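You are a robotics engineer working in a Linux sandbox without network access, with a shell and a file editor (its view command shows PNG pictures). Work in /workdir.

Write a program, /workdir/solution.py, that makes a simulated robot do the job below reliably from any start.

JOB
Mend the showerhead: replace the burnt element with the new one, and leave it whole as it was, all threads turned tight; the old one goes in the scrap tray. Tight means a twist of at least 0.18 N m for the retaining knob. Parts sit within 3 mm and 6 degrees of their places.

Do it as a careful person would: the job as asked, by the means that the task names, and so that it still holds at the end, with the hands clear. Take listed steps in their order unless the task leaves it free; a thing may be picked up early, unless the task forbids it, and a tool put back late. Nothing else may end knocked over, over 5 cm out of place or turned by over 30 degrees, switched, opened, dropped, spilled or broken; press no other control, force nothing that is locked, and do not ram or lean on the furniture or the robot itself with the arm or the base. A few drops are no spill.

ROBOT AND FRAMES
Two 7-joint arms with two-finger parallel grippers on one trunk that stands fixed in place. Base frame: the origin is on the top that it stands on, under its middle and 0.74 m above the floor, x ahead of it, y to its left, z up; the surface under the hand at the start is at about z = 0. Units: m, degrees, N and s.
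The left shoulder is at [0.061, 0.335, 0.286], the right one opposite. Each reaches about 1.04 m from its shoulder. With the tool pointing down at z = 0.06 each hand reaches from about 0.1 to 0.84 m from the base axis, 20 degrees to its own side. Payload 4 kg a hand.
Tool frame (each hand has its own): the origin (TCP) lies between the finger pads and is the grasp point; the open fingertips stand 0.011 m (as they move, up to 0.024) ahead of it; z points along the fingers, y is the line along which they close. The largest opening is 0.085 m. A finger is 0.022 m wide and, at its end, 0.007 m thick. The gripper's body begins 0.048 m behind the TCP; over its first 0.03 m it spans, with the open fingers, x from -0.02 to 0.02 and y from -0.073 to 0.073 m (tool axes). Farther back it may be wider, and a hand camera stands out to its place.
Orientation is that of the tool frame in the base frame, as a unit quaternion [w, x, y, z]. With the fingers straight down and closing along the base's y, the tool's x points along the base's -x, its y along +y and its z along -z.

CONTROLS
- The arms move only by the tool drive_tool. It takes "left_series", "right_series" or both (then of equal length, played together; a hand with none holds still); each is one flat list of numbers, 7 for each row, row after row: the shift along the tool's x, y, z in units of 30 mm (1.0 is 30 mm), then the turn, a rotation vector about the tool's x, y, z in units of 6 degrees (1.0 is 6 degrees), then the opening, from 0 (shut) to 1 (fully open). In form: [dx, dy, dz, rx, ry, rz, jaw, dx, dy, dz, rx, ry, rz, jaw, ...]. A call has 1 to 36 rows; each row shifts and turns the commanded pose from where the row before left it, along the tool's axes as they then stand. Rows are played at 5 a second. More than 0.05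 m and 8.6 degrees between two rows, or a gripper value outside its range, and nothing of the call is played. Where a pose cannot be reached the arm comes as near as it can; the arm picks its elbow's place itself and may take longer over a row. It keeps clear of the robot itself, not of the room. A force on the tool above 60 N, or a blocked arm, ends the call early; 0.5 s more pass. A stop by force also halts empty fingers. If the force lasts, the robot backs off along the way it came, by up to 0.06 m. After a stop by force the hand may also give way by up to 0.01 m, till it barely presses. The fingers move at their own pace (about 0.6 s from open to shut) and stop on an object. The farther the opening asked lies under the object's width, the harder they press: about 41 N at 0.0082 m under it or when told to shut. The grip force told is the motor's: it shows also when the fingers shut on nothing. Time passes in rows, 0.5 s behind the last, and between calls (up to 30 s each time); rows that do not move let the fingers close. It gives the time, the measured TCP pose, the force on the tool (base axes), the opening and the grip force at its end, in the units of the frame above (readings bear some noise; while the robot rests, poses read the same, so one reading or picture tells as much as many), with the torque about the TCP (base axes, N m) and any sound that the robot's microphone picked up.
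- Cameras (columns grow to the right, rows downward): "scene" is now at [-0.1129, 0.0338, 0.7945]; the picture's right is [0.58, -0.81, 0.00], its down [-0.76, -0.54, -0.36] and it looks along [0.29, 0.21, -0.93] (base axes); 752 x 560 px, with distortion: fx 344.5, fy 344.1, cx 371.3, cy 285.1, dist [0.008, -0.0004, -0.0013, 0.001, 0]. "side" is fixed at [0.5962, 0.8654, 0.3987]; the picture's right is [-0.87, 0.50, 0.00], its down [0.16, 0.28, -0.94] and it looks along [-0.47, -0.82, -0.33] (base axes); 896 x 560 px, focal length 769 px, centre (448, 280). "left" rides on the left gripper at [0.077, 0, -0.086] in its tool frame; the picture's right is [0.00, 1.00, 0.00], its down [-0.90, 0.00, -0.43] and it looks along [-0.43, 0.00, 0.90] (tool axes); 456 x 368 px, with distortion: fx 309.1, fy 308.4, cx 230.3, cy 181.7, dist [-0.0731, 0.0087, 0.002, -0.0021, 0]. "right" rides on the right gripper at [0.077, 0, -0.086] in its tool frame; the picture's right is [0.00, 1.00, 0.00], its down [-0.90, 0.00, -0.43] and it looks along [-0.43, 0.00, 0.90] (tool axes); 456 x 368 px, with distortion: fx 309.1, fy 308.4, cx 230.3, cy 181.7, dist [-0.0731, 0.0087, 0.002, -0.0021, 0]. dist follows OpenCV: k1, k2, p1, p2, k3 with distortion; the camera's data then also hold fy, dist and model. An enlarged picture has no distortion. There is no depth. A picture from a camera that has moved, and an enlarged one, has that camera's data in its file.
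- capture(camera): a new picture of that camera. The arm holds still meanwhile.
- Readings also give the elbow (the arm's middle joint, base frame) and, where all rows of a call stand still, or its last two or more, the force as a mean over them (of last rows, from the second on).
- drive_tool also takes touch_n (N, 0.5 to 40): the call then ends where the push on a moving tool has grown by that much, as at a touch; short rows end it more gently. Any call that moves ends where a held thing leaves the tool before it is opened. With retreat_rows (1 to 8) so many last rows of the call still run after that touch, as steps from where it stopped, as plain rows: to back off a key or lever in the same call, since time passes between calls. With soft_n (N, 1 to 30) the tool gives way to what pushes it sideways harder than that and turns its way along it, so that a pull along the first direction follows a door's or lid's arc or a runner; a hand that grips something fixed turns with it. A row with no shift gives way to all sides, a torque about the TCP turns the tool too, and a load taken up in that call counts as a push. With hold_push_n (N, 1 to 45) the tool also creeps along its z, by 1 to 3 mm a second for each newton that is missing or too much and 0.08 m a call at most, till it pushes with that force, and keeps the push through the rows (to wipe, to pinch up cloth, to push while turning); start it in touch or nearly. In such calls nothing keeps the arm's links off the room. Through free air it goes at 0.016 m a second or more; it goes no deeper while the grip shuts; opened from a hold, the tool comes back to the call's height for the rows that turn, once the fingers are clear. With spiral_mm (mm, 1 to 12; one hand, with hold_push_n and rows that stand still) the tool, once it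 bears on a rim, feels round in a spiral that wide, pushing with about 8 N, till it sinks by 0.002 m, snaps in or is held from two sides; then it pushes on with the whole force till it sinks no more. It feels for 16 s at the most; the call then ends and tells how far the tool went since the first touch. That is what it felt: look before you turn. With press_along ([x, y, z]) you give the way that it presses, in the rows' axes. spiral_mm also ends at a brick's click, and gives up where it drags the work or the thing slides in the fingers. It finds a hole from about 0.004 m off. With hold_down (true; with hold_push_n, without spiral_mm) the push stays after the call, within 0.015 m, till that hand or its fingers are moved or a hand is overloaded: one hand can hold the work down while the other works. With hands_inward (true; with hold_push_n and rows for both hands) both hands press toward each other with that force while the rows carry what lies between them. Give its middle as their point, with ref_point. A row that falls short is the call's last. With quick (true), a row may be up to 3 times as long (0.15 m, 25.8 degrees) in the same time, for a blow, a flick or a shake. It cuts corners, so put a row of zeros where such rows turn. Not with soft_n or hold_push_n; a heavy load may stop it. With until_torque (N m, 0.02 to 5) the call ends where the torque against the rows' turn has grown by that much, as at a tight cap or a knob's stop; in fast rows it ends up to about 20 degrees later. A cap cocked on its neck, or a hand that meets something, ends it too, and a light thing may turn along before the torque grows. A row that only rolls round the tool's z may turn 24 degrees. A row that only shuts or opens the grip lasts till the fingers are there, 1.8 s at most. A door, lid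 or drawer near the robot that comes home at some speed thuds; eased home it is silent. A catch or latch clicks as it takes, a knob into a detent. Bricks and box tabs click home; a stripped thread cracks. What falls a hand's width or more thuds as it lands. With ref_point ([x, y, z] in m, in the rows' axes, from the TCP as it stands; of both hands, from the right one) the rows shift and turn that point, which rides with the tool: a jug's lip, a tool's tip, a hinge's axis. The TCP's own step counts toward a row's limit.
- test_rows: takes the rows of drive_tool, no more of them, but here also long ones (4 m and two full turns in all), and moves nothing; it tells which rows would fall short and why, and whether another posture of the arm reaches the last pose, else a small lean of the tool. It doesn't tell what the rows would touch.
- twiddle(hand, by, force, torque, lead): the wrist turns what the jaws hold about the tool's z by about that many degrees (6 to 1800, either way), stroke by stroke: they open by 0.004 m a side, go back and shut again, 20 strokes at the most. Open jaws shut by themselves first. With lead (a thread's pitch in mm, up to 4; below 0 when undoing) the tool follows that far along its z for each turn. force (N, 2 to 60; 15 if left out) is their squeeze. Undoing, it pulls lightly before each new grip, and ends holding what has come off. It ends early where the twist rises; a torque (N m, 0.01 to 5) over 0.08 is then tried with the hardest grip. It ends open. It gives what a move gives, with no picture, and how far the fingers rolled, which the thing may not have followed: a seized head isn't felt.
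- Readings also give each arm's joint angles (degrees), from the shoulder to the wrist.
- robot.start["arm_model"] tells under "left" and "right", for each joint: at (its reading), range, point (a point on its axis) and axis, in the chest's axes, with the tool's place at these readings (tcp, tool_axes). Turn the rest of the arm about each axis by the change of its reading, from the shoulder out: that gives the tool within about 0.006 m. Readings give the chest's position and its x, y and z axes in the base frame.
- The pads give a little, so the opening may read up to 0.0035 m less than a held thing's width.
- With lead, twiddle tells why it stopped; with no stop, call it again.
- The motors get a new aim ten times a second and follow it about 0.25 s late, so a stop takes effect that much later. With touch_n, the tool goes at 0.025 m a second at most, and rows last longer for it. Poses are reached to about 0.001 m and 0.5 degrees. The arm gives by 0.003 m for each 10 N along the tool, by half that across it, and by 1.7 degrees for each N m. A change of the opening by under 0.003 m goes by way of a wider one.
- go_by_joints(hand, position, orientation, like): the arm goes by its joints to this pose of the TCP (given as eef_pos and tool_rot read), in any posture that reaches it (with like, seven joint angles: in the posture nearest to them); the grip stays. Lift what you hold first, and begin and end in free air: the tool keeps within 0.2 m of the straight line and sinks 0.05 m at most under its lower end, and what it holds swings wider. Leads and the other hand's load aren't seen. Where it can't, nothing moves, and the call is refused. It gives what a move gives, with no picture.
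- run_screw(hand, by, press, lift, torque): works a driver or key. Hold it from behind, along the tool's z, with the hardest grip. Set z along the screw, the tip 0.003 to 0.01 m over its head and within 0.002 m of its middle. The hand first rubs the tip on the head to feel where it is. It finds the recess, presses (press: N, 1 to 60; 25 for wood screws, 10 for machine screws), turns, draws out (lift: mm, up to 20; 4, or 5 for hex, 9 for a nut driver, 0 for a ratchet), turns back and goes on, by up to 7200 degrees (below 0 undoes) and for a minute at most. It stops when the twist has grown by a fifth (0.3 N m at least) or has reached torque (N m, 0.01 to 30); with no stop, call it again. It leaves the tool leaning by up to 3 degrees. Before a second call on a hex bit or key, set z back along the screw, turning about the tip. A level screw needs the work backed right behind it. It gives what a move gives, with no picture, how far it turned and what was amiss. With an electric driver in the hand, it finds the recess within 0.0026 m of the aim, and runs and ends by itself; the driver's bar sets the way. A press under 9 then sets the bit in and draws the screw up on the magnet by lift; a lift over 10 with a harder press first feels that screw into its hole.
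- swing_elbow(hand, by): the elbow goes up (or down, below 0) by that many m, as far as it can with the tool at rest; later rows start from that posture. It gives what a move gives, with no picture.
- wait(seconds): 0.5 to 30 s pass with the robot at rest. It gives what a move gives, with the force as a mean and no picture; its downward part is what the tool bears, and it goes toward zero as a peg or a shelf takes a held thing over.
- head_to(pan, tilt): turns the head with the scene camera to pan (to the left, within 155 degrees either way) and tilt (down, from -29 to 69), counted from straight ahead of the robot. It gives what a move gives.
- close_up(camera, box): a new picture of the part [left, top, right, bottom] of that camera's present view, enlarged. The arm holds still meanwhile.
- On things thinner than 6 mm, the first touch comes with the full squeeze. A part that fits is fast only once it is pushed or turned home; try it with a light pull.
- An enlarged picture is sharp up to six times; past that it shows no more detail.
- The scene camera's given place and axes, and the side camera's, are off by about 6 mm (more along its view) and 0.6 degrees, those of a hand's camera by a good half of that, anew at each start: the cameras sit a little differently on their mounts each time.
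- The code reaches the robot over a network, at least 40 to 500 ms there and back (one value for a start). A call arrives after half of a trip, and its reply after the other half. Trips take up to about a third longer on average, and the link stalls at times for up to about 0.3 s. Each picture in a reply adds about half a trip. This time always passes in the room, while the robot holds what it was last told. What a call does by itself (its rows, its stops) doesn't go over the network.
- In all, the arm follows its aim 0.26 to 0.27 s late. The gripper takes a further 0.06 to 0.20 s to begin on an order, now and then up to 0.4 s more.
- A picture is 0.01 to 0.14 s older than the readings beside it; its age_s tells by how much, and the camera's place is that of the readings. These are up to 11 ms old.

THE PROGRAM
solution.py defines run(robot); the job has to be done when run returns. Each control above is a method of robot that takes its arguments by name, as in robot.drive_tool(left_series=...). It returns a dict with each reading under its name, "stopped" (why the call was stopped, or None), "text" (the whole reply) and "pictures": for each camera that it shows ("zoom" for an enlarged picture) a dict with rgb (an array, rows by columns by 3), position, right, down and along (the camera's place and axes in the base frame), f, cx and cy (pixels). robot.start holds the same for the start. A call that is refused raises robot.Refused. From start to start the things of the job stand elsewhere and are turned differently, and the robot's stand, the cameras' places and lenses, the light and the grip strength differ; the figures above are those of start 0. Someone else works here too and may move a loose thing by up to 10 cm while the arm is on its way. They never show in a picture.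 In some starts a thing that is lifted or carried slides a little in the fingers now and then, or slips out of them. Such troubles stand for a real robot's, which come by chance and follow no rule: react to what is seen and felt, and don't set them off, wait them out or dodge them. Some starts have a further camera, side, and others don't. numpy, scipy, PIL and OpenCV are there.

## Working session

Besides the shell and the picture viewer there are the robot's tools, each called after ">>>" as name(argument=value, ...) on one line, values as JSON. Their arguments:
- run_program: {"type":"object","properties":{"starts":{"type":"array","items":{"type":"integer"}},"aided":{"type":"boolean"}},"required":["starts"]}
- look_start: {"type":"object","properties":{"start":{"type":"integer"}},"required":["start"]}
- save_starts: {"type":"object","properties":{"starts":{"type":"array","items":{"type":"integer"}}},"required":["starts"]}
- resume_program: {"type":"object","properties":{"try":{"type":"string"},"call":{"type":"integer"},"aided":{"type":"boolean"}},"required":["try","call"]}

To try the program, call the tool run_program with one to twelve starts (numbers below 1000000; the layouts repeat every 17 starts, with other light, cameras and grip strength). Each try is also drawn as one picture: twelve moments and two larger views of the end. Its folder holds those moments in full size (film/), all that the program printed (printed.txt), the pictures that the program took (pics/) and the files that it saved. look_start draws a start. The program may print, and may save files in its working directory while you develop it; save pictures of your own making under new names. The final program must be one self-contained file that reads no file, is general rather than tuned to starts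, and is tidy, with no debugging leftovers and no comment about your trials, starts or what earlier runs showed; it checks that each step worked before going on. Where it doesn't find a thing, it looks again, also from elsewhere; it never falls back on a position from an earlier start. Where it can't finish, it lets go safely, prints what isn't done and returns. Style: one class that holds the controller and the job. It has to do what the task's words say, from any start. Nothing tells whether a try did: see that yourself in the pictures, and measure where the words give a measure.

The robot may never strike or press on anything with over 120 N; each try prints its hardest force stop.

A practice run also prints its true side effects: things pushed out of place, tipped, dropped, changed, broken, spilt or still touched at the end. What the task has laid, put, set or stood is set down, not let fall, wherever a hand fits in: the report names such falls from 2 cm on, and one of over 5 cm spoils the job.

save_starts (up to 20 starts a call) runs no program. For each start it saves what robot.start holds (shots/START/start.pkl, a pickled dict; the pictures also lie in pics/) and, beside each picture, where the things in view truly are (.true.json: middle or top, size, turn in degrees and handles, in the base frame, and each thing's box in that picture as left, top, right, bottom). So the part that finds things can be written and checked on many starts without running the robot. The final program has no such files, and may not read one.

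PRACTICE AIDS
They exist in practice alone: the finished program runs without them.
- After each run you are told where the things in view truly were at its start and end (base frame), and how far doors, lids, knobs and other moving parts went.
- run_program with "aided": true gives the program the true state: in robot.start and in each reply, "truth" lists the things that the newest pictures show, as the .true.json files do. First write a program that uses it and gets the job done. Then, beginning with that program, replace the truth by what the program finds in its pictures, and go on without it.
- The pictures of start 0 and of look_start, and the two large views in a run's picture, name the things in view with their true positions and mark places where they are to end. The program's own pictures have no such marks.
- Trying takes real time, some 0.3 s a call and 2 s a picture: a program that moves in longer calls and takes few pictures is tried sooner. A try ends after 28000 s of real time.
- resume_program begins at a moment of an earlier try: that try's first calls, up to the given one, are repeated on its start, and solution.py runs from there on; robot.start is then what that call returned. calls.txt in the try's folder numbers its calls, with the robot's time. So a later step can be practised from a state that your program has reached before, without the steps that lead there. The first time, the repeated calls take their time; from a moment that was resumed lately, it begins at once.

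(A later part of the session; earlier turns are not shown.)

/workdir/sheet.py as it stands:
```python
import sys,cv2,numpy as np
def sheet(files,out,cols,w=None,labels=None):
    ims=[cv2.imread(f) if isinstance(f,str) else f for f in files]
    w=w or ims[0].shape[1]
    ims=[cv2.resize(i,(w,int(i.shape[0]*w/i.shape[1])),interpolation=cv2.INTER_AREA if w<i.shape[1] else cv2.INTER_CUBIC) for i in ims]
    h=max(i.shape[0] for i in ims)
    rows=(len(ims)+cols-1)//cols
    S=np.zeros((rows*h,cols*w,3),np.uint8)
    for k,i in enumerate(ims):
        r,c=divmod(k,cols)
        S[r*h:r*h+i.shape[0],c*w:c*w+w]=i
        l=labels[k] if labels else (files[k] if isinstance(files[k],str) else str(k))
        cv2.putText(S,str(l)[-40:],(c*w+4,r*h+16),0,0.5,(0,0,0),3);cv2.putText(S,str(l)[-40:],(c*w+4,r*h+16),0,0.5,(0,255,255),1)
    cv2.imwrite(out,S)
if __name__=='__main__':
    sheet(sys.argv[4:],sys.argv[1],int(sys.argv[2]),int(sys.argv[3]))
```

View /workdir/v/a.png

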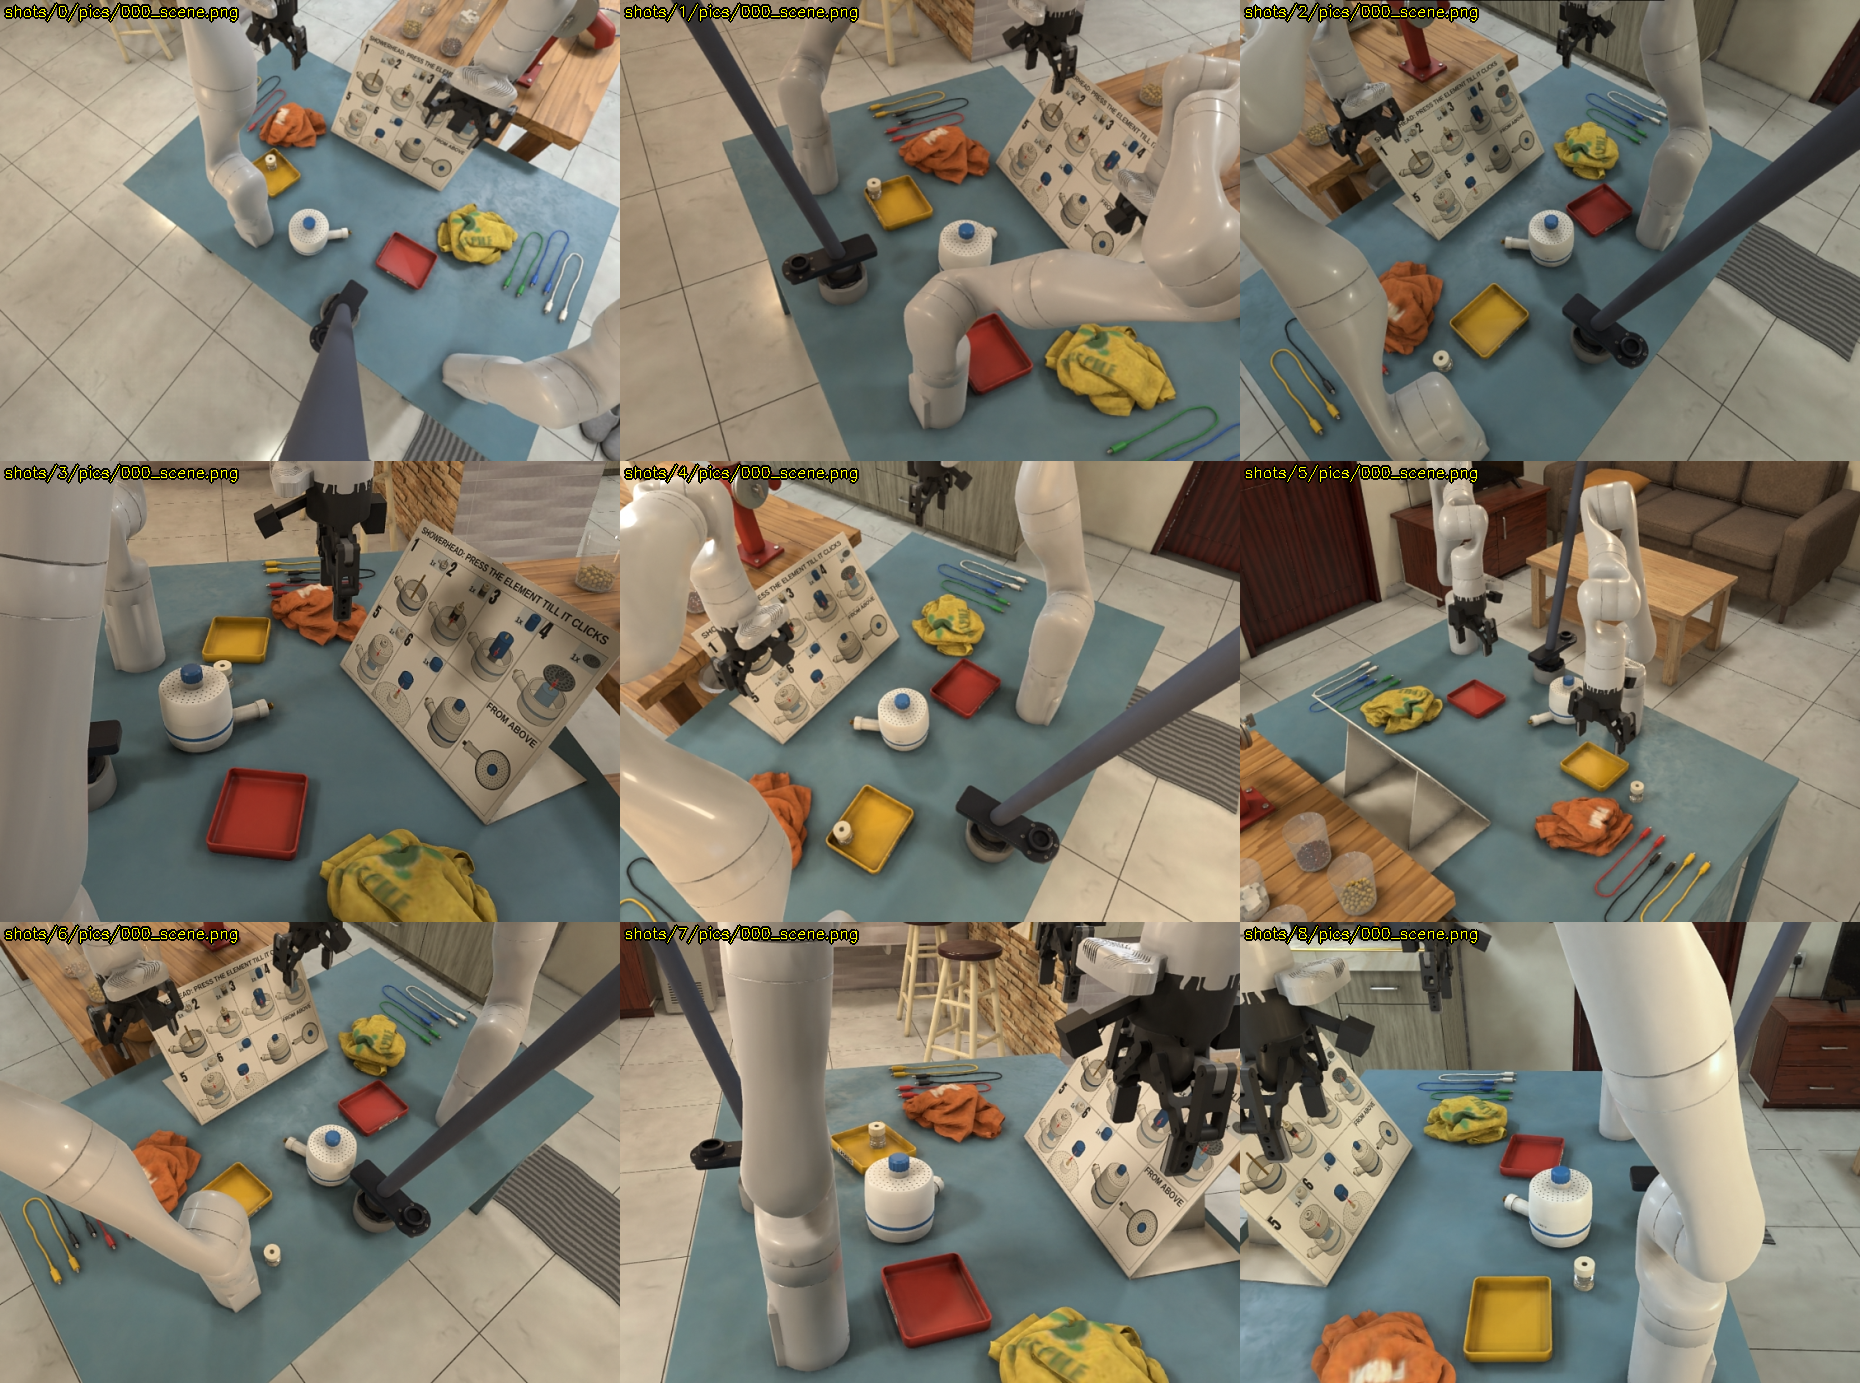

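View /workdir/v/b.png

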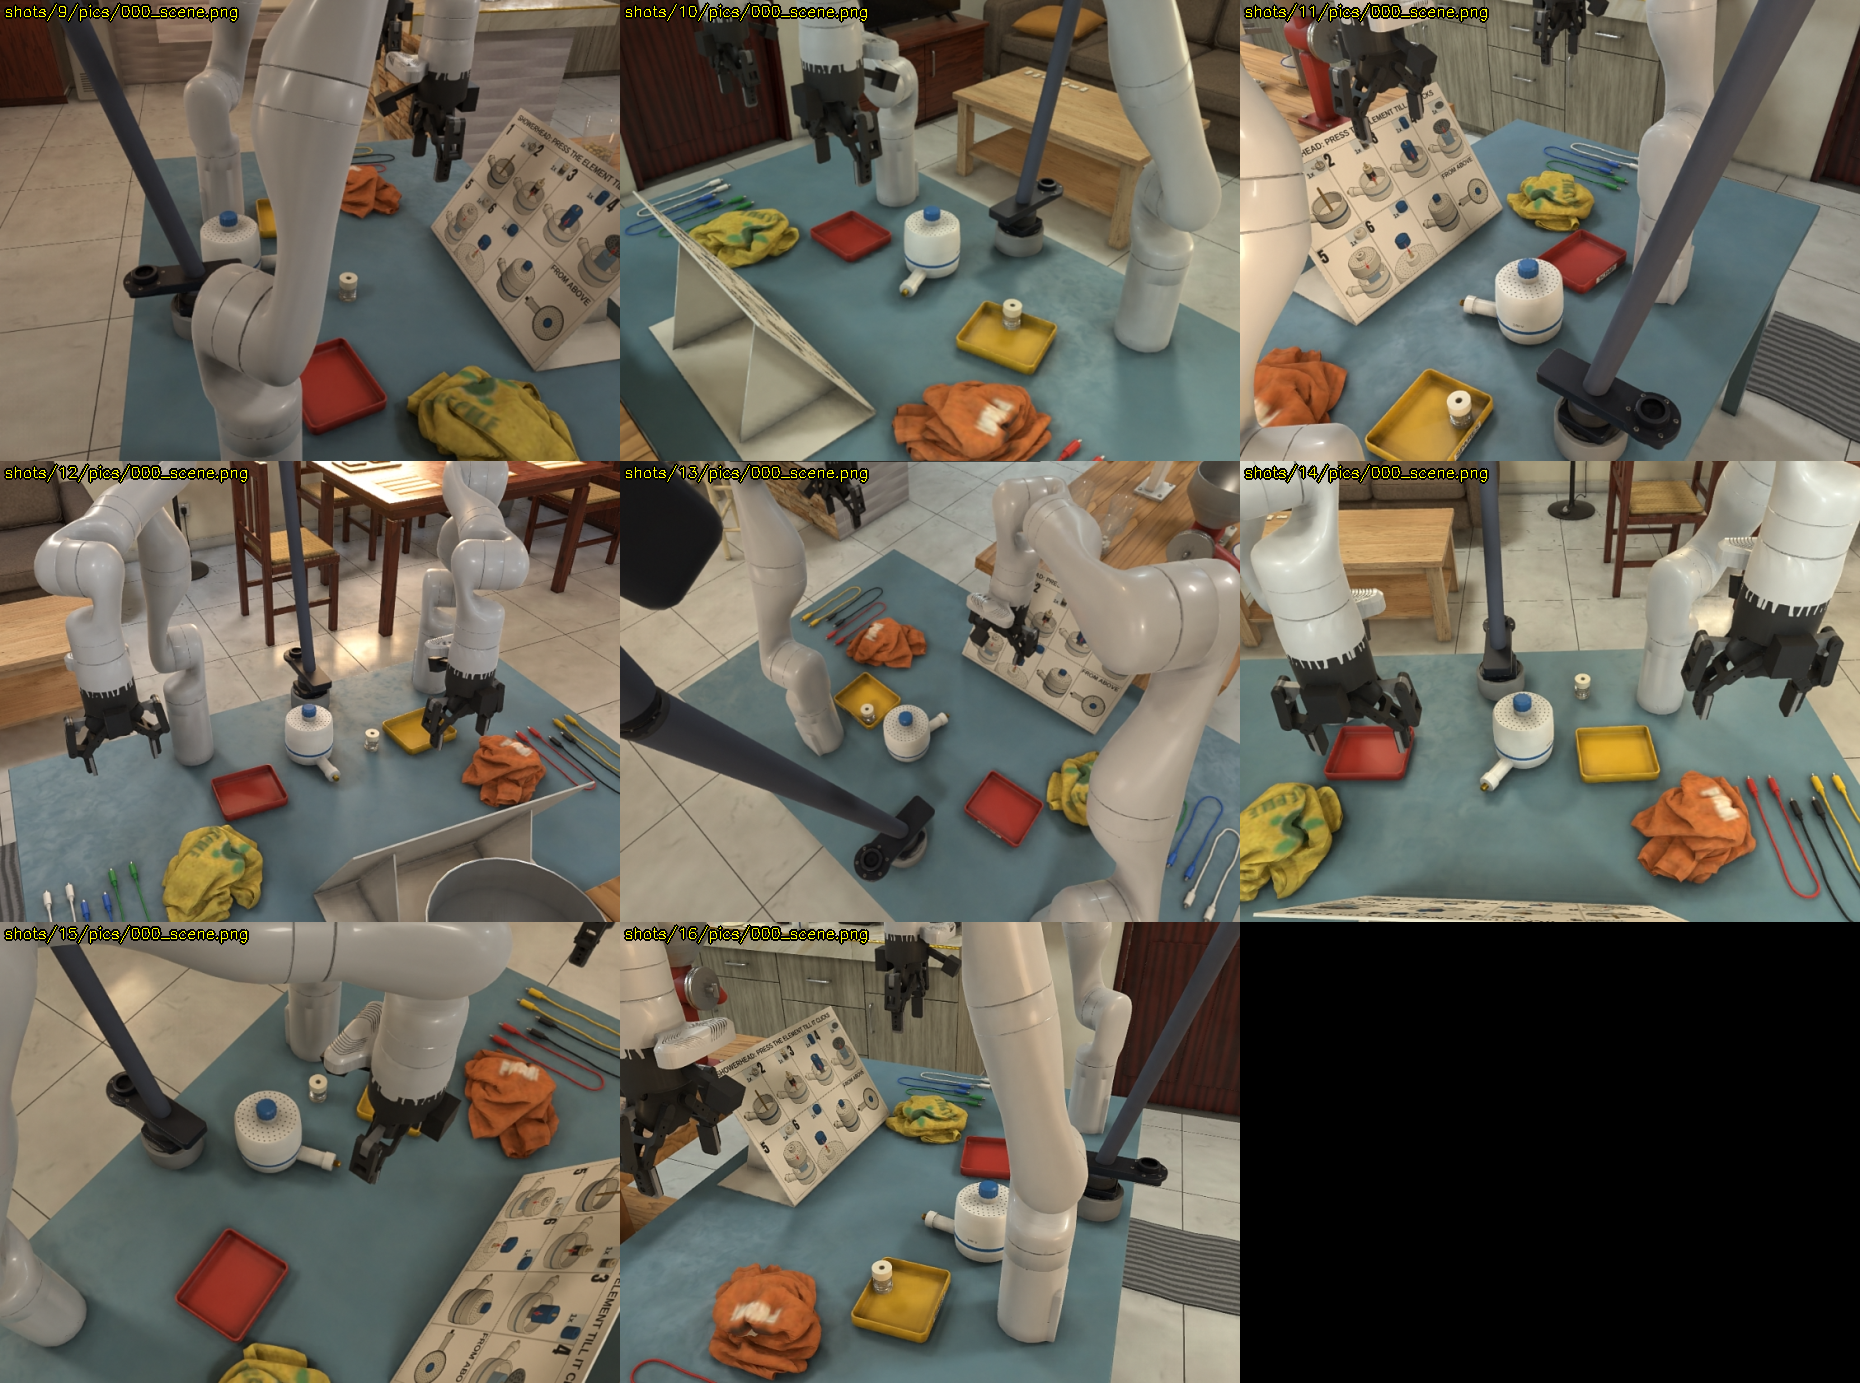

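```bash
cd /workdir; cat > solution.py <<'E'
import numpy as np, cv2
def run(robot):
    print([m for m in dir(robot) if not m.startswith('_')])
    # leaflet close-ups (start 3)
    for box in ([400,60,752,440],[420,110,600,260],[540,150,752,330],[400,180,580,330],[490,260,700,440],[170,220,350,370]):
        r=robot.close_up(camera='scene',box=box)
        p=r['pictures']['zoom']; print(r['text'][:300], p['rgb'].shape, {k:v for k,v in p.items() if k!='rgb'})
E
```

```text
(no output)
```

>>> run_program(starts=[3], aided=true)

```text
start 3: the program ran to its end; ended at 1 s after 6 calls; force stops 0; side effects: none; picture: runs/002_start3/film.png
truly, at the start (base frame, m): shower body middle [0.209, 0.107, 0.064], turned -164.0 degrees; spray rose middle [0.175, 0.098, 0.091], turned -164.0 degrees; new element middle [0.217, 0.225, 0.022], turned 133.0 degrees; retaining knob middle [0.175, 0.098, 0.125], turned -164.0 degrees; shower scrap top [0.257, -0.089, 0.004], turned -106.0 degrees; leaflet middle [0.592, 0.078, 0.133], turned -72.0 degrees; small orange t-shirt middle [0.429, 0.43, 0.023]; scrap tray middle [0.257, -0.089, 0.011], turned -106.0 degrees; red plug middle [0.348, 0.545, 0.006], turned 55.0 degrees; red plug middle [0.348, 0.583, 0.006], turned -84.0 degrees; red lead middle [0.463, 0.564, 0.002]; black plug middle [0.398, 0.603, 0.006], turned -75.0 degrees; spares tray middle [0.249, 0.356, 0.011], turned -101.0 degrees; black plug middle [0.398, 0.641, 0.006], turned -70.0 degrees; small yellow t-shirt middle [0.424, -0.253, 0.021]; yellow plug middle [0.348, 0.661, 0.006], turned 69.0 degrees
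truly, at the end (base frame, m): shower body middle [0.209, 0.107, 0.064], turned -164.0 degrees; spray rose middle [0.175, 0.098, 0.091], turned -164.0 degrees; new element middle [0.217, 0.225, 0.022], turned 133.0 degrees; retaining knob middle [0.175, 0.098, 0.125], turned -164.0 degrees; shower scrap top [0.257, -0.089, 0.004], turned -106.0 degrees; leaflet middle [0.592, 0.078, 0.133], turned -72.0 degrees; small orange t-shirt middle [0.429, 0.43, 0.023]; scrap tray middle [0.257, -0.089, 0.011], turned -106.0 degrees; red plug middle [0.348, 0.545, 0.006], turned 55.0 degrees; red plug middle [0.348, 0.583, 0.006], turned -84.0 degrees; red lead middle [0.463, 0.564, 0.002]; black plug middle [0.398, 0.603, 0.006], turned -75.0 degrees; spares tray middle [0.249, 0.356, 0.011], turned -101.0 degrees; black plug middle [0.398, 0.641, 0.006], turned -70.0 degrees; small yellow t-shirt middle [0.424, -0.253, 0.021]; yellow plug middle [0.348, 0.661, 0.006], turned 69.0 degrees
['Refused', 'start']
1.48 times; it has an f, cx and cy of its own (561, 752, 3) {'position': array([ 0.2505, -0.594 ,  0.6215]), 'right': array([ 0.9886, -0.1507,  0.    ]), 'down': array([-0.0933, -0.6123, -0.7851]), 'along': array([ 0.1183,  0.7762, -0.6193]), 'f': 1002.1, 'cx': 184.9, 'cy': 331.7, 'age_s': 0.115}
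3.74 times; it has an f, cx and cy of its own (561, 752, 3) {'position': array([ 0.2505, -0.594 ,  0.6215]), 'right': array([ 0.9886, -0.1507,  0.    ]), 'down': array([-0.0933, -0.6123, -0.7851]), 'along': array([ 0.1183,  0.7762, -0.6193]), 'f': 2538.0, 'cx': -141.6, 'cy': 654.2, 'age_s': 0.089}
3.12 times; it has an f, cx and cy of its own (561, 752, 3) {'position': array([ 0.2505, -0.594 ,  0.6215]), 'right': array([ 0.9886, -0.1507,  0.    ]), 'down': array([-0.0933, -0.6123, -0.7851]), 'along': array([ 0.1183,  0.7762, -0.6193]), 'f': 2115.6, 'cx': -445.3, 'cy': 420.2, 'age_s': 0.113}
3.74 times; it has an f, cx and cy of its own (561, 752, 3) {'position': array([ 0.2505, -0.594 ,  0.6215]), 'right': array([ 0.9886, -0.1507,  0.    ]), 'down': array([-0.0933, -0.6123, -0.7851]), 'along': array([ 0.1183,  0.7762, -0.6193]), 'f': 2536.6, 'cx': -66.9, 'cy': 392.5, 'age_s': 0.107}
3.11 times; it has an f, cx and cy of its own (561, 752, 3) {'position': array([ 0.2505, -0.594 ,  0.6215]), 'right': array([ 0.9886, -0.1507,  0.    ]), 'down': array([-0.0933, -0.6123, -0.7851]), 'along': array([ 0.1183,  0.7762, -0.6193]), 'f': 2113.6, 'cx': -318.8, 'cy': 78.0, 'age_s': 0.102}
3.73 times; it has an f, cx and cy of its own (561, 752, 3) {'position': array([ 0.2505, -0.594 ,  0.6215]), 'right': array([ 0.9886, -0.1507,  0.    ]), 'down': array([-0.0933, -0.6123, -0.7851]), 'along': array([ 0.1183,  0.7762, -0.6193]), 'f': 2535.2, 'cx': 791.7, 'cy': 243.1, 'age_s': 0.109}
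```

```bash
cd /workdir; ls runs/002_start3 runs/002_start3/pics; python3 sheet.py v/a.png 2 752 $(ls runs/002_start3/pics/*zoom*.png)
```

```text
runs/002_start3:
calls.txt
film
film.png
pics
printed.txt
solution.py

runs/002_start3/pics:
000_left.json
000_left.png
000_right.json
000_right.png
000_scene.json
000_scene.png
000_side.json
000_side.png
001_zoom.json
001_zoom.png
002_zoom.json
002_zoom.png
003_zoom.json
003_zoom.png
004_zoom.json
004_zoom.png
005_zoom.json
005_zoom.png
006_zoom.json
006_zoom.png
```

View /workdir/v/a.png

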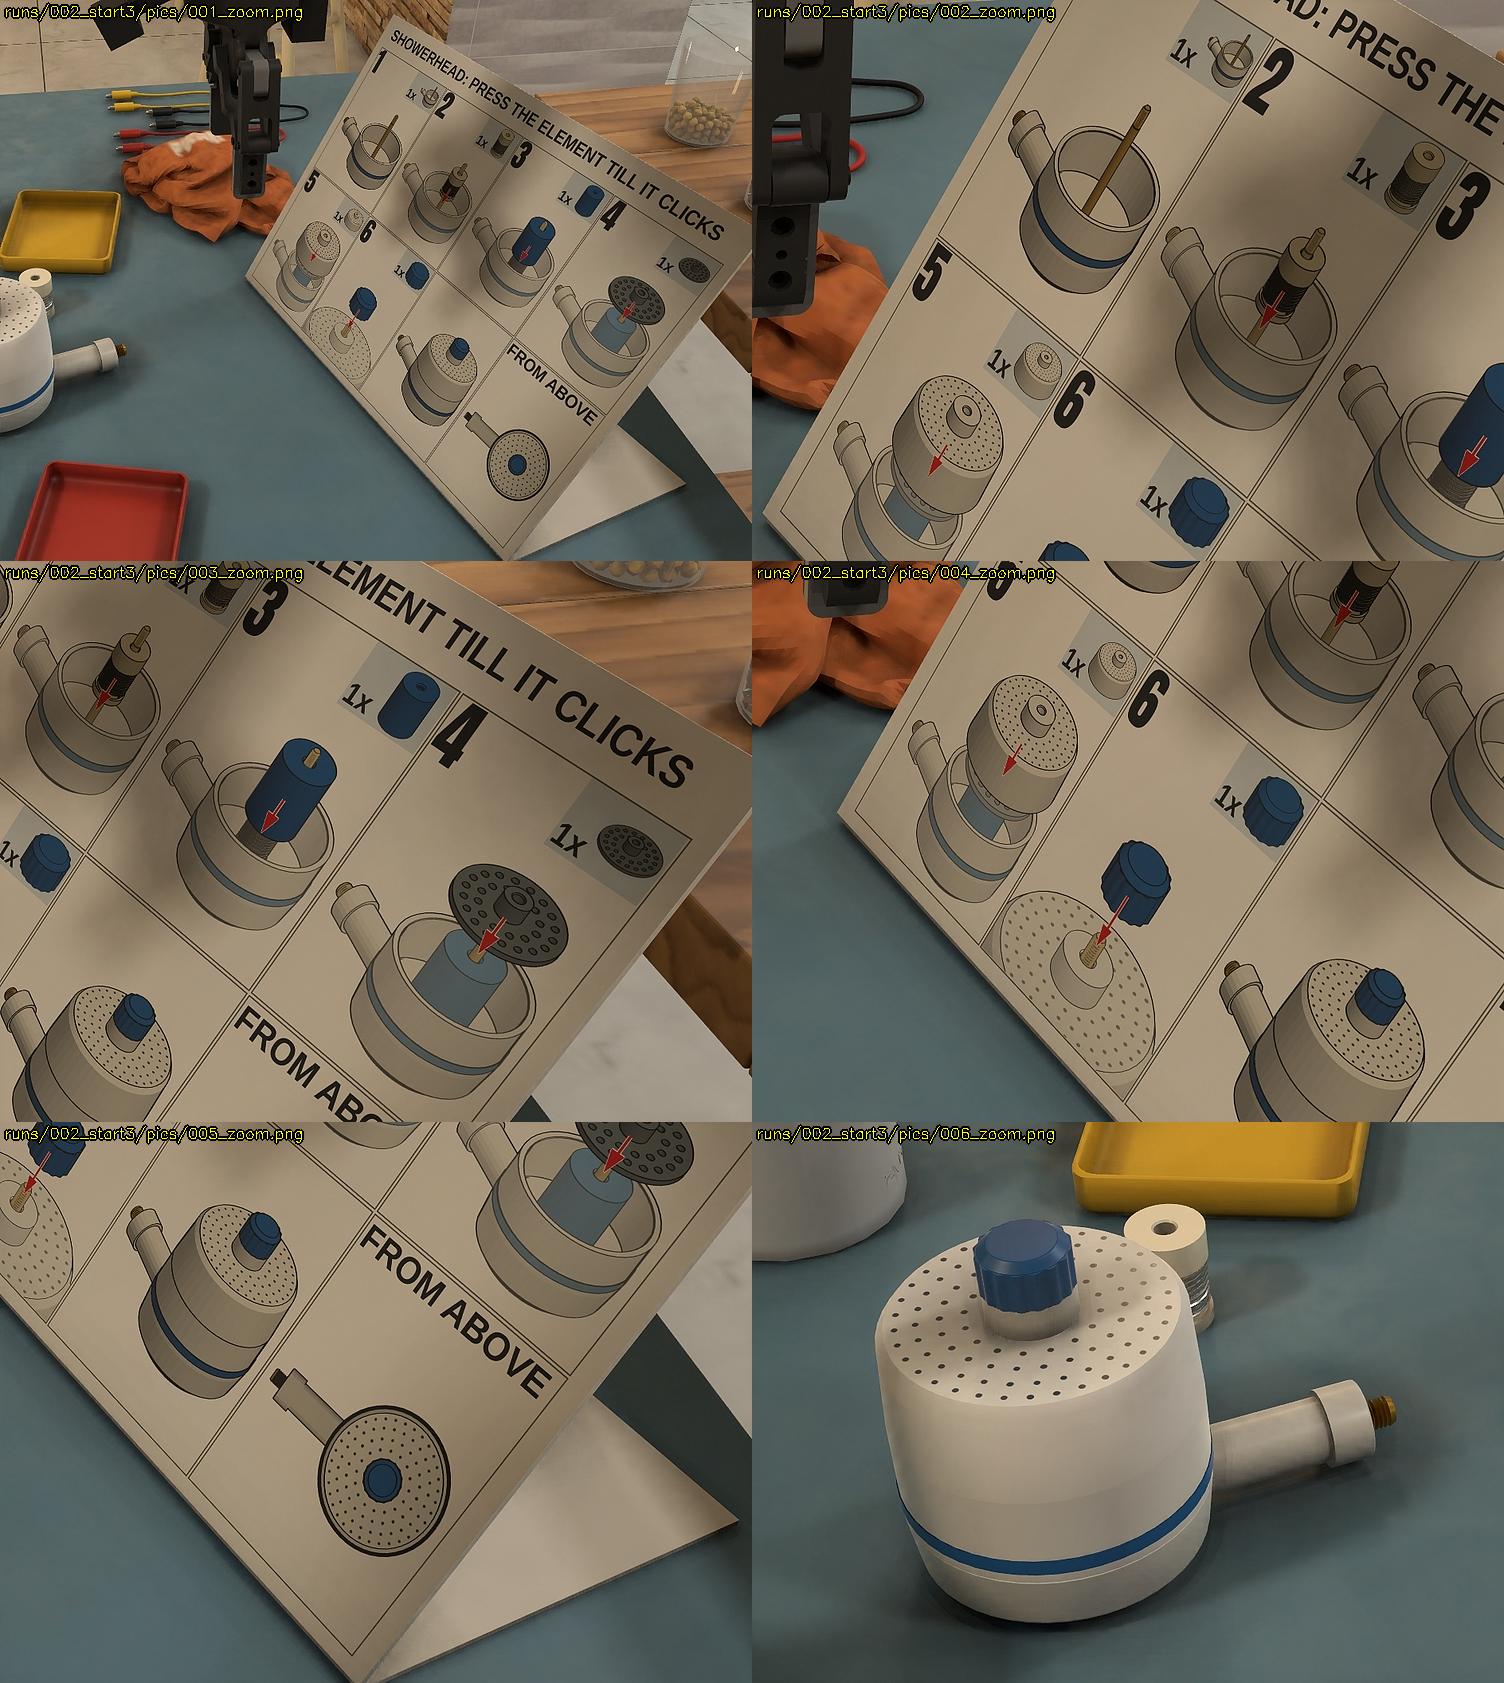

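```bash
cd /workdir; cat runs/002_start3/calls.txt; cat > lib.py <<'E'
import numpy as np, cv2, json
from scipy.spatial.transform import Rotation as Rot
np.set_printoptions(precision=4,suppress=True,linewidth=160)
def Rz(d): return Rot.from_euler('z',d,degrees=True).as_matrix()
def Ry(d): return Rot.from_euler('y',d,degrees=True).as_matrix()
def down(yaw,tilt=0): return Rz(yaw)@np.diag([-1.,1,-1])@Ry(tilt)
def q2R(q): return Rot.from_quat([q[1],q[2],q[3],q[0]]).as_matrix()
def R2q(R):
    q=Rot.from_matrix(R).as_quat(); return [float(q[3]),float(q[0]),float(q[1]),float(q[2])]
class B:
    def __init__(s,robot):
        s.r=robot; s.st=dict(robot.start); s.truth={}
        s.upd(robot.start)
        s.jaw={h:min(1,s.st[h+'_width']/0.085) for h in('left','right')}
    def upd(s,r):
        s.st.update(r); s.last=r
        for t in (r.get('truth') or []): s.truth[t['name']]=t
        return r
    def pose(s,h): return np.array(s.st[h+'_eef_pos']),q2R(s.st[h+'_tool_rot'])
    def rows(s,h,p,R=None,jaw=None,step=0.045,ang=8,frm=None,n=None):
        p0,R0=frm or s.pose(h); R=R0 if R is None else R; p=np.array(p,float)
        jaw=s.jaw[h] if jaw is None else jaw
        rv=Rot.from_matrix(R0.T@R).as_rotvec()
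        n=n or max(1,int(np.ceil(max(np.linalg.norm(p-p0)/step,np.degrees(np.linalg.norm(rv))/ang))))
        out=[];Rc=R0
        for i in range(n):
            out.append(list(Rc.T@(p-p0)/n/0.03)+list(np.degrees(rv)/n/6)+[jaw]); Rc=Rc@Rot.from_rotvec(rv/n).as_matrix()
        return out
    def show(s,h,tag='',full=False):
        r=s.last;p,R=s.pose(h)
        print(f"[{tag}] t={r.get('time')} {h} p={p} yaw={np.degrees(np.arctan2(-R[0,1],R[1,1])):.1f} F={r.get(h+'_force')} T={r.get(h+'_ft_torque')} w={r.get(h+'_width')} g={r.get(h+'_gripper_force')} stop={r.get('stopped')} q={r.get(h+'_joint angles')}")
        ex=[l for l in r['text'].split('\n') if not l.startswith(('left_','right_','time','chest','head'))]
        if ex: print('     ',ex)
        if full: print({k:v for k,v in r.items() if k not in('pictures','text','truth')})
    def move(s,h,p,R=None,jaw=None,step=0.045,ang=8,tag='move',still=0,**kw):
        rows=s.rows(h,p,R,jaw,step,ang)
        if jaw is not None: s.jaw[h]=jaw
        rows+= [[0]*6+[s.jaw[h]]]*still
        for i in range(0,len(rows),36):
            r=s.upd(s.r.drive_tool(**{h+'_series':[float(x) for row in rows[i:i+36] for x in row]},**kw))
            if r['stopped']: break
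        s.show(h,tag); return r
    def rel(s,h,d,**kw): return s.move(h,s.pose(h)[0]+d,**kw)
    def grip(s,h,jaw,n=1):
        s.jaw[h]=jaw
        r=s.upd(s.r.drive_tool(**{h+'_series':([0.]*6+[float(jaw)])*n})); s.show(h,'grip'); return r
    def cap(s,c):
        r=s.upd(s.r.capture(camera=c)); return r['pictures'][c]
    def zoom(s,c,box):
        r=s.upd(s.r.close_up(camera=c,box=box)); return r['pictures']['zoom']
    def tr(s,*w):
        for n,t in s.truth.items():
            if any(x in n for x in w): print('   T',{k:v for k,v in t.items() if k!='box'})
    def parts(s):
        for t in s.last.get('truth') or []:
            if not any(x in t['name'] for x in('plug','lead','shirt','leaflet','tray','scrap','cup')): print('   T',t['name'],t.get('centre'),t.get('size'),t.get('yaw'),t.get('tilt'),t.get('foot_top_z'))
E
cat > mk.sh <<'E'
#!/bin/bash
cat lib.py $1 > solution.py
E
chmod +x mk.sh
cat > e1.py <<'E'
def run(robot):
    b=B(robot); h='right'
    c=np.array(b.truth['retaining knob']['centre'])
    b.move(h,[c[0],c[1],0.25],down(0)); b.show(h,full=True); print(b.last['text']); print(list(b.last['pictures']))
    b.cap(h); b.parts()
    b.move(h,[c[0],c[1],0.16],down(0),jaw=0.55)
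    b.cap(h)
    b.move(h,[c[0],c[1],0.134],down(0),step=0.015)
    b.cap(h);b.zoom('scene',[170,200,350,370])
    r=b.upd(robot.twiddle(hand=h,by=-120,force=30,lead=-1.5)); b.show(h,'tw',True)
    b.zoom('scene',[170,200,350,370]); b.parts()
E
./mk.sh e1.py
```

```text
1 0.1 s close_up
2 0.3 s close_up
3 0.5 s close_up
4 0.6 s close_up
5 0.8 s close_up
6 0.9 s close_up
```

>>> run_program(starts=[3], aided=true)

```text
start 3: the program ran to its end; ended at 27 s after 9 calls; force stops 0; side effects: none; picture: runs/003_start3/film.png
truly, at the start (base frame, m): shower body middle [0.209, 0.107, 0.064], turned -164.0 degrees; spray rose middle [0.175, 0.098, 0.091], turned -164.0 degrees; new element middle [0.217, 0.225, 0.022], turned 133.0 degrees; retaining knob middle [0.175, 0.098, 0.125], turned -164.0 degrees; shower scrap top [0.257, -0.089, 0.004], turned -106.0 degrees; leaflet middle [0.592, 0.078, 0.133], turned -72.0 degrees; small orange t-shirt middle [0.429, 0.43, 0.023]; scrap tray middle [0.257, -0.089, 0.011], turned -106.0 degrees; red plug middle [0.348, 0.545, 0.006], turned 55.0 degrees; red plug middle [0.348, 0.583, 0.006], turned -84.0 degrees; red lead middle [0.463, 0.564, 0.002]; black plug middle [0.398, 0.603, 0.006], turned -75.0 degrees; spares tray middle [0.249, 0.356, 0.011], turned -101.0 degrees; black plug middle [0.398, 0.641, 0.006], turned -70.0 degrees; small yellow t-shirt middle [0.424, -0.253, 0.021]; yellow plug middle [0.348, 0.661, 0.006], turned 69.0 degrees
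truly, at the end (base frame, m): shower body middle [0.152, 0.125, 0.064], turned -45.0 degrees; spray rose middle [0.177, 0.099, 0.091], turned -45.0 degrees; new element middle [0.208, 0.235, 0.022], turned 114.0 degrees; retaining knob middle [0.177, 0.099, 0.125], turned -45.0 degrees; shower scrap top [0.257, -0.089, 0.004], turned -106.0 degrees; scrap tray middle [0.257, -0.089, 0.011], turned -106.0 degrees; spares tray middle [0.249, 0.356, 0.011], turned -101.0 degrees; small orange t-shirt middle [0.429, 0.43, 0.023]; red plug middle [0.348, 0.545, 0.006], turned 55.0 degrees; red plug middle [0.348, 0.583, 0.006], turned -84.0 degrees; red lead middle [0.463, 0.564, 0.002]; black plug middle [0.398, 0.603, 0.006], turned -75.0 degrees; black plug middle [0.398, 0.641, 0.006], turned -70.0 degrees; yellow plug middle [0.348, 0.661, 0.006], turned 69.0 degrees; black lead middle [0.512, 0.622, 0.002]; yellow lead middle [0.462, 0.68, 0.002]
les: [71.3, 21.5, -5.3, 90.9, 2.4, 67.8, 102.9]
right_elbow: [0.1112, -0.1866, 0.6771]
right joints allow a turn about the tool's z of: [320.0, -130.0]
chest position: [-0.0, -0.0, 0.2859]
chest axes: [[1.0, 0.0, 0.0], [0.0, 1.0, 0.0], [0.0, 0.0, 1.0]]
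[]
   T shower body [0.209, 0.107, 0.064] [0.182, 0.11, 0.128] -164.0 0 [0.0, 0.128]
   T spray rose [0.175, 0.098, 0.091] [0.11, 0.11, 0.05] -164.0 0 [0.066, 0.116]
   T new element [0.217, 0.225, 0.022] [0.032, 0.032, 0.044] 133.0 0 [0.0, 0.044]
   T retaining knob [0.175, 0.098, 0.125] [0.032, 0.032, 0.018] -164.0 0 [0.116, 0.134]
[move] t=2.8 right p=[0.1739 0.0973 0.1608] yaw=-0.0 F=[0.0, -0.3, 0.2] T=[0.02, 0.01, 0.0] w=0.0469 g=0.1 stop=None q=[70.6, 27.5, -6.2, 99.7, 3.6, 53.2, 101.7]
      ["right joints allow a turn about the tool's z of: [290.0, -130.0]"]
[move] t=4.0 right p=[0.1758 0.0984 0.1339] yaw=-0.0 F=[0.2, -0.7, -0.1] T=[0.01, 0.01, 0.02] w=0.0469 g=0.0 stop=None q=[71.3, 29.7, -4.7, 101.9, 2.8, 48.3, 102.9]
      ["right joints allow a turn about the tool's z of: [260.0, -130.0]"]
[tw] t=26.7 right p=[0.1755 0.0993 0.134 ] yaw=-0.3 F=[-0.1, 0.4, -0.1] T=[-0.02, 0.03, 0.0] w=0.0467 g=0.1 stop=None q=[51.2, 34.5, -35.0, 101.1, 23.8, 51.6, 83.3]
      ['fingers rolled: -120.0', 'strokes: 3']
{'stopped': None, 'time': 26.7, 'left_eef_pos': [0.3831, 0.4557, 0.3307], 'left_tool_rot': [0.0, 0.0, 1.0, 0.0], 'left_force': [0.9, -0.4, 0.1], 'left_mean force': [-0.07, 0.06, -0.03], 'left_ft_torque': [-0.02, -0.02, -0.03], 'left_width': 0.0853, 'left_gripper_force': 0.1, 'left_joint angles': [28.4, 6.5, 56.5, 97.9, -5.6, 78.6, -151.0], 'left_elbow': [0.1083, 0.3136, 0.7008], 'right_eef_pos': [0.1755, 0.0993, 0.134], 'right_tool_rot': [-0.004, 0.003, 1.0, 0.004], 'right_force': [-0.1, 0.4, -0.1], 'right_mean force': [0.07, 0.03, 0.32], 'right_ft_torque': [-0.02, 0.03, 0.0], 'right_width': 0.0467, 'right_gripper_force': 0.1, 'right_joint angles': [51.2, 34.5, -35.0, 101.1, 23.8, 51.6, 83.3], 'right_elbow': [0.2135, -0.1508, 0.6336], 'chest position': [-0.0, -0.0,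 0.2859], 'chest axes': [[1.0, 0.0, 0.0], [0.0, 1.0, 0.0], [0.0, 0.0, 1.0]], 'fingers rolled': -120.0, 'strokes': 3}
   T shower body [0.152, 0.125, 0.064] [0.182, 0.11, 0.128] -45.0 0 [0.0, 0.128]
   T spray rose [0.177, 0.099, 0.091] [0.11, 0.11, 0.05] -45.0 0 [0.066, 0.116]
   T new element [0.208, 0.235, 0.022] [0.032, 0.032, 0.044] 114.0 0 [0.0, 0.044]
   T retaining knob [0.177, 0.099, 0.125] [0.032, 0.032, 0.018] -45.0 0 [0.116, 0.134]
```

```bash
cd /workdir; ls runs/003_start3/pics; python3 sheet.py v/a.png 3 600 $(ls runs/003_start3/pics/*.png | grep -v 000_); head -c 2500 runs/003_start3/printed.txt
```

```text
000_left.json
000_left.png
000_right.json
000_right.png
000_scene.json
000_scene.png
000_side.json
000_side.png
002_right.json
002_right.png
004_right.json
004_right.png
006_right.json
006_right.png
007_zoom.json
007_zoom.png
010_zoom.json
010_zoom.png
[move] t=1.7 right p=[0.1744 0.0983 0.2492] yaw=-0.0 F=[-0.4, 0.2, -0.4] T=[0.0, 0.0, -0.01] w=0.0854 g=0.0 stop=None q=[71.3, 21.5, -5.3, 90.9, 2.4, 67.8, 102.9]
      ["right joints allow a turn about the tool's z of: [320.0, -130.0]"]
[] t=1.7 right p=[0.1744 0.0983 0.2492] yaw=-0.0 F=[-0.4, 0.2, -0.4] T=[0.0, 0.0, -0.01] w=0.0854 g=0.0 stop=None q=[71.3, 21.5, -5.3, 90.9, 2.4, 67.8, 102.9]
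      ["right joints allow a turn about the tool's z of: [320.0, -130.0]"]
{'stopped': None, 'time': 1.7, 'left_eef_pos': [0.3831, 0.4557, 0.3306], 'left_tool_rot': [0.0, 0.0, 1.0, 0.0], 'left_force': [0.6, -0.1, 0.3], 'left_ft_torque': [-0.01, 0.02, -0.02], 'left_width': 0.0853, 'left_gripper_force': 0.0, 'left_joint angles': [28.4, 6.5, 56.5, 97.9, -5.6, 78.6, -150.9], 'left_elbow': [0.1093, 0.3123, 0.7012], 'right_eef_pos': [0.1744, 0.0983, 0.2492], 'right_tool_rot': [0.002, 0.0, 1.0, -0.001], 'right_force': [-0.4, 0.2, -0.4], 'right_ft_torque': [0.0, 0.0, -0.01], 'right_width': 0.0854, 'right_gripper_force': 0.0, 'right_joint angles': [71.3, 21.5, -5.3, 90.9, 2.4, 67.8, 102.9], 'right_elbow': [0.1112, -0.1866, 0.6771], "right joints allow a turn about the tool's z of": [320.0, -130.0], 'chest position': [-0.0, -0.0, 0.2859], 'chest axes': [[1.0, 0.0, 0.0], [0.0, 1.0, 0.0], [0.0, 0.0, 1.0]]}
time: 1.7
left_eef_pos: [0.3831, 0.4557, 0.3306]
left_tool_rot: [0.0, 0.0, 1.0, 0.0]
left_force: [0.6, -0.1, 0.3]
left_ft_torque: [-0.01, 0.02, -0.02]
left_width: 0.0853
left_gripper_force: 0.0
left_joint angles: [28.4, 6.5, 56.5, 97.9, -5.6, 78.6, -150.9]
left_elbow: [0.1093, 0.3123, 0.7012]
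right_eef_pos: [0.1744, 0.0983, 0.2492]
right_tool_rot: [0.002, 0.0, 1.0, -0.001]
right_force: [-0.4, 0.2, -0.4]
right_ft_torque: [0.0, 0.0, -0.01]
right_width: 0.0854
right_gripper_force: 0.0
right_joint angles: [71.3, 21.5, -5.3, 90.9, 2.4, 67.8, 102.9]
right_elbow: [0.1112, -0.1866, 0.6771]
right joints allow a turn about the tool's z of: [320.0, -130.0]
chest position: [-0.0, -0.0, 0.2859]
chest axes: [[1.0, 0.0, 0.0], [0.0, 1.0, 0.0], [0.0, 0.0, 1.0]]
[]
   T shower body [0.209, 0.107, 0.064] [0.182, 0.11, 0.128] -164.0 0 [0.0, 0.128]
   T spray rose [0.175, 0.098, 0.091] [0.11, 0.11, 0.05] -164.0 0 [0.066, 0.116]
   T new element [0.217, 0.225, 0.022] [0.032, 0.032, 0.044] 133.0 0 [0.0, 0.044]
   T retaining knob [0.175, 0.098, 0.125] [0.032, 0.032, 0.018] -164.0 0 [0.116, 0.134]
[move] t=2.8 right p=[0.1739 0.0973 0.1608] yaw=-0.0 F=[0.0, -0.3, 0.2] T=[0.02, 0.01, 0.0] w=0.0469 g=0
```

View /workdir/v/a.png

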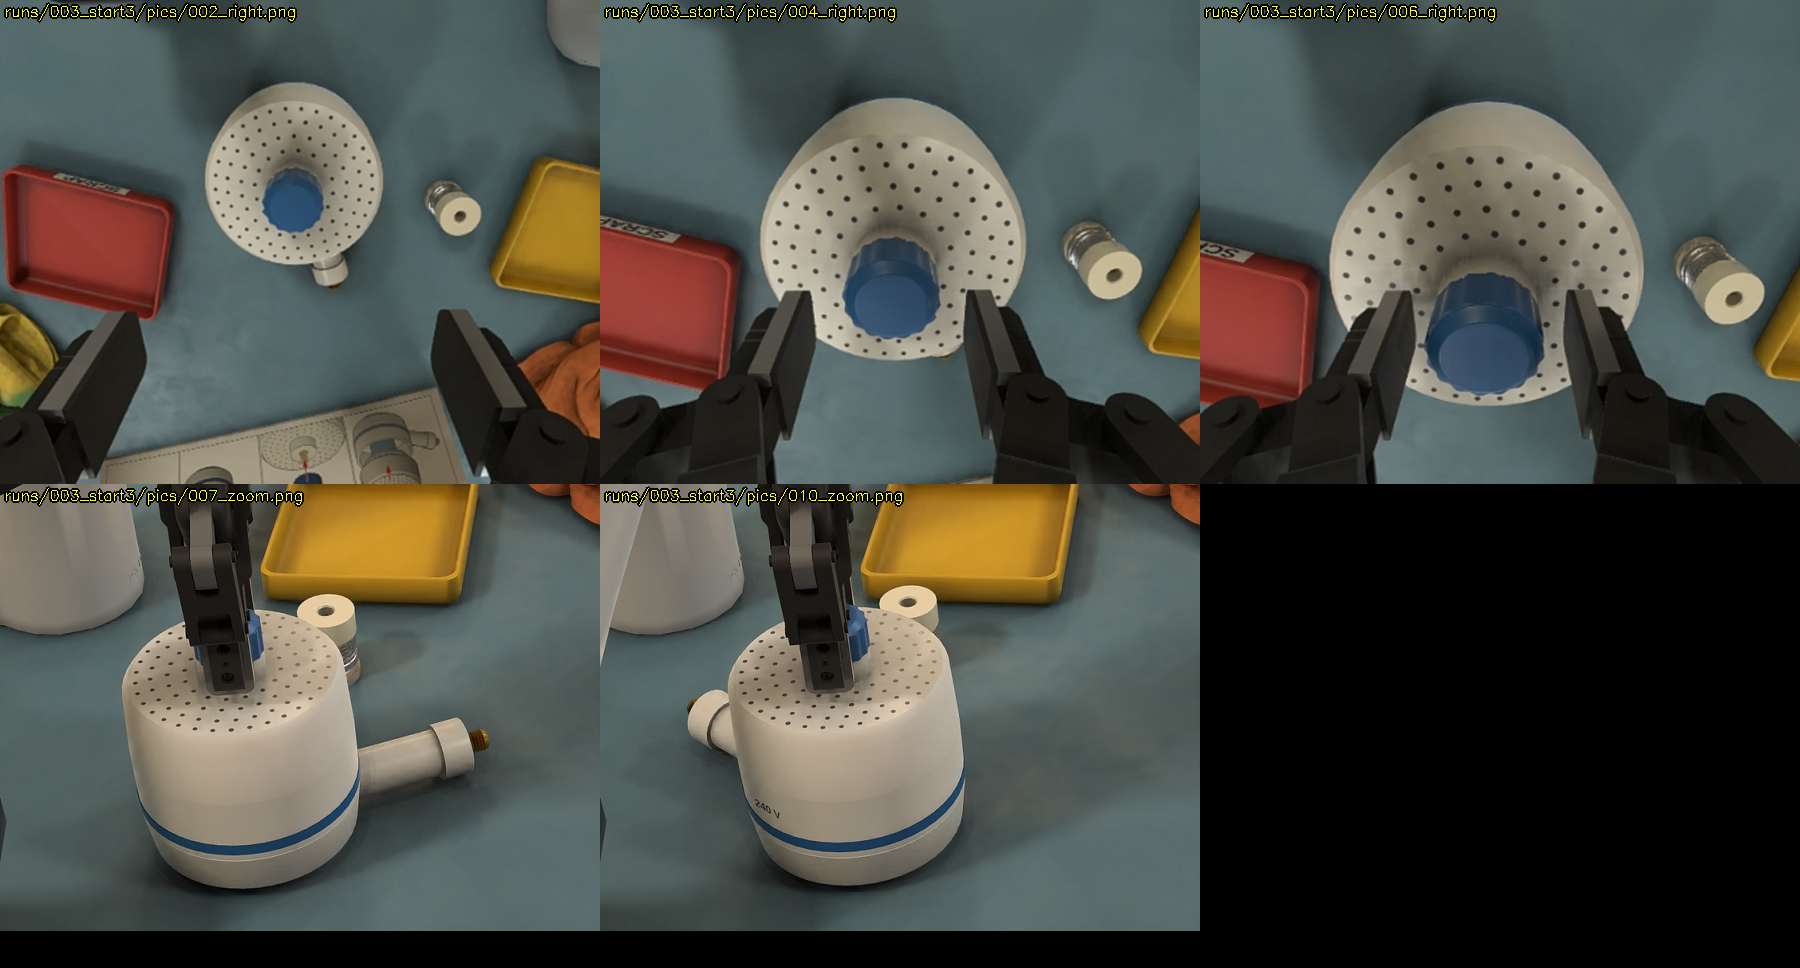

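```bash
cd /workdir; cat >> lib.py <<'E'
    def raw(s,h,rows,tag='raw',**kw):
        s.jaw[h]=rows[-1][6]
        r=s.upd(s.r.drive_tool(**{h+'_series':[float(x) for row in rows for x in row]},**kw)); s.show(h,tag); return r
E
sed -i "s/if not l.startswith(('left_','right_','time','chest','head'))/if not l.startswith(('left_','right_','time','chest','head','right joints','left joints'))/" lib.py
cat > e2.py <<'E'
def run(robot):
    b=B(robot); h='right'
    c=np.array(b.truth['retaining knob']['centre'])
    b.move(h,[c[0],c[1],0.16],down(0),jaw=0.55)
    b.raw(h,[[0]*6+[0.55]]*2)
    b.raw(h,[[0]*6+[0.55]]*2)
    b.move(h,[c[0],c[1],0.137],down(0),step=0.015)
    b.raw(h,[[0]*6+[0.55]]*2)
    b.grip(h,0)
    b.raw(h,[[0]*7]*5,hold_push_n=20,hold_down=True)
    b.zoom('scene',[170,200,350,370]); b.parts()
    for i in range(4):
        b.raw(h,[[0,0,0,0,0,-0.5,0]]*2,hold_push_n=20,hold_down=True)
    b.zoom('scene',[170,200,350,370]); b.parts()
    b.raw(h,[[0,0,0,0,0,-2,0]]*5,hold_push_n=20)
    b.zoom('scene',[170,200,350,370]); b.parts()
    b.grip(h,0.5)
    b.move(h,[c[0],c[1],0.137],down(0))
    r=b.upd(robot.twiddle(hand=h,by=-360,force=20,lead=-1.5)); b.show(h,'tw')
    b.zoom('scene',[170,200,350,370]); b.parts()
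E
./mk.sh e2.py
```

```text
(no output)
```

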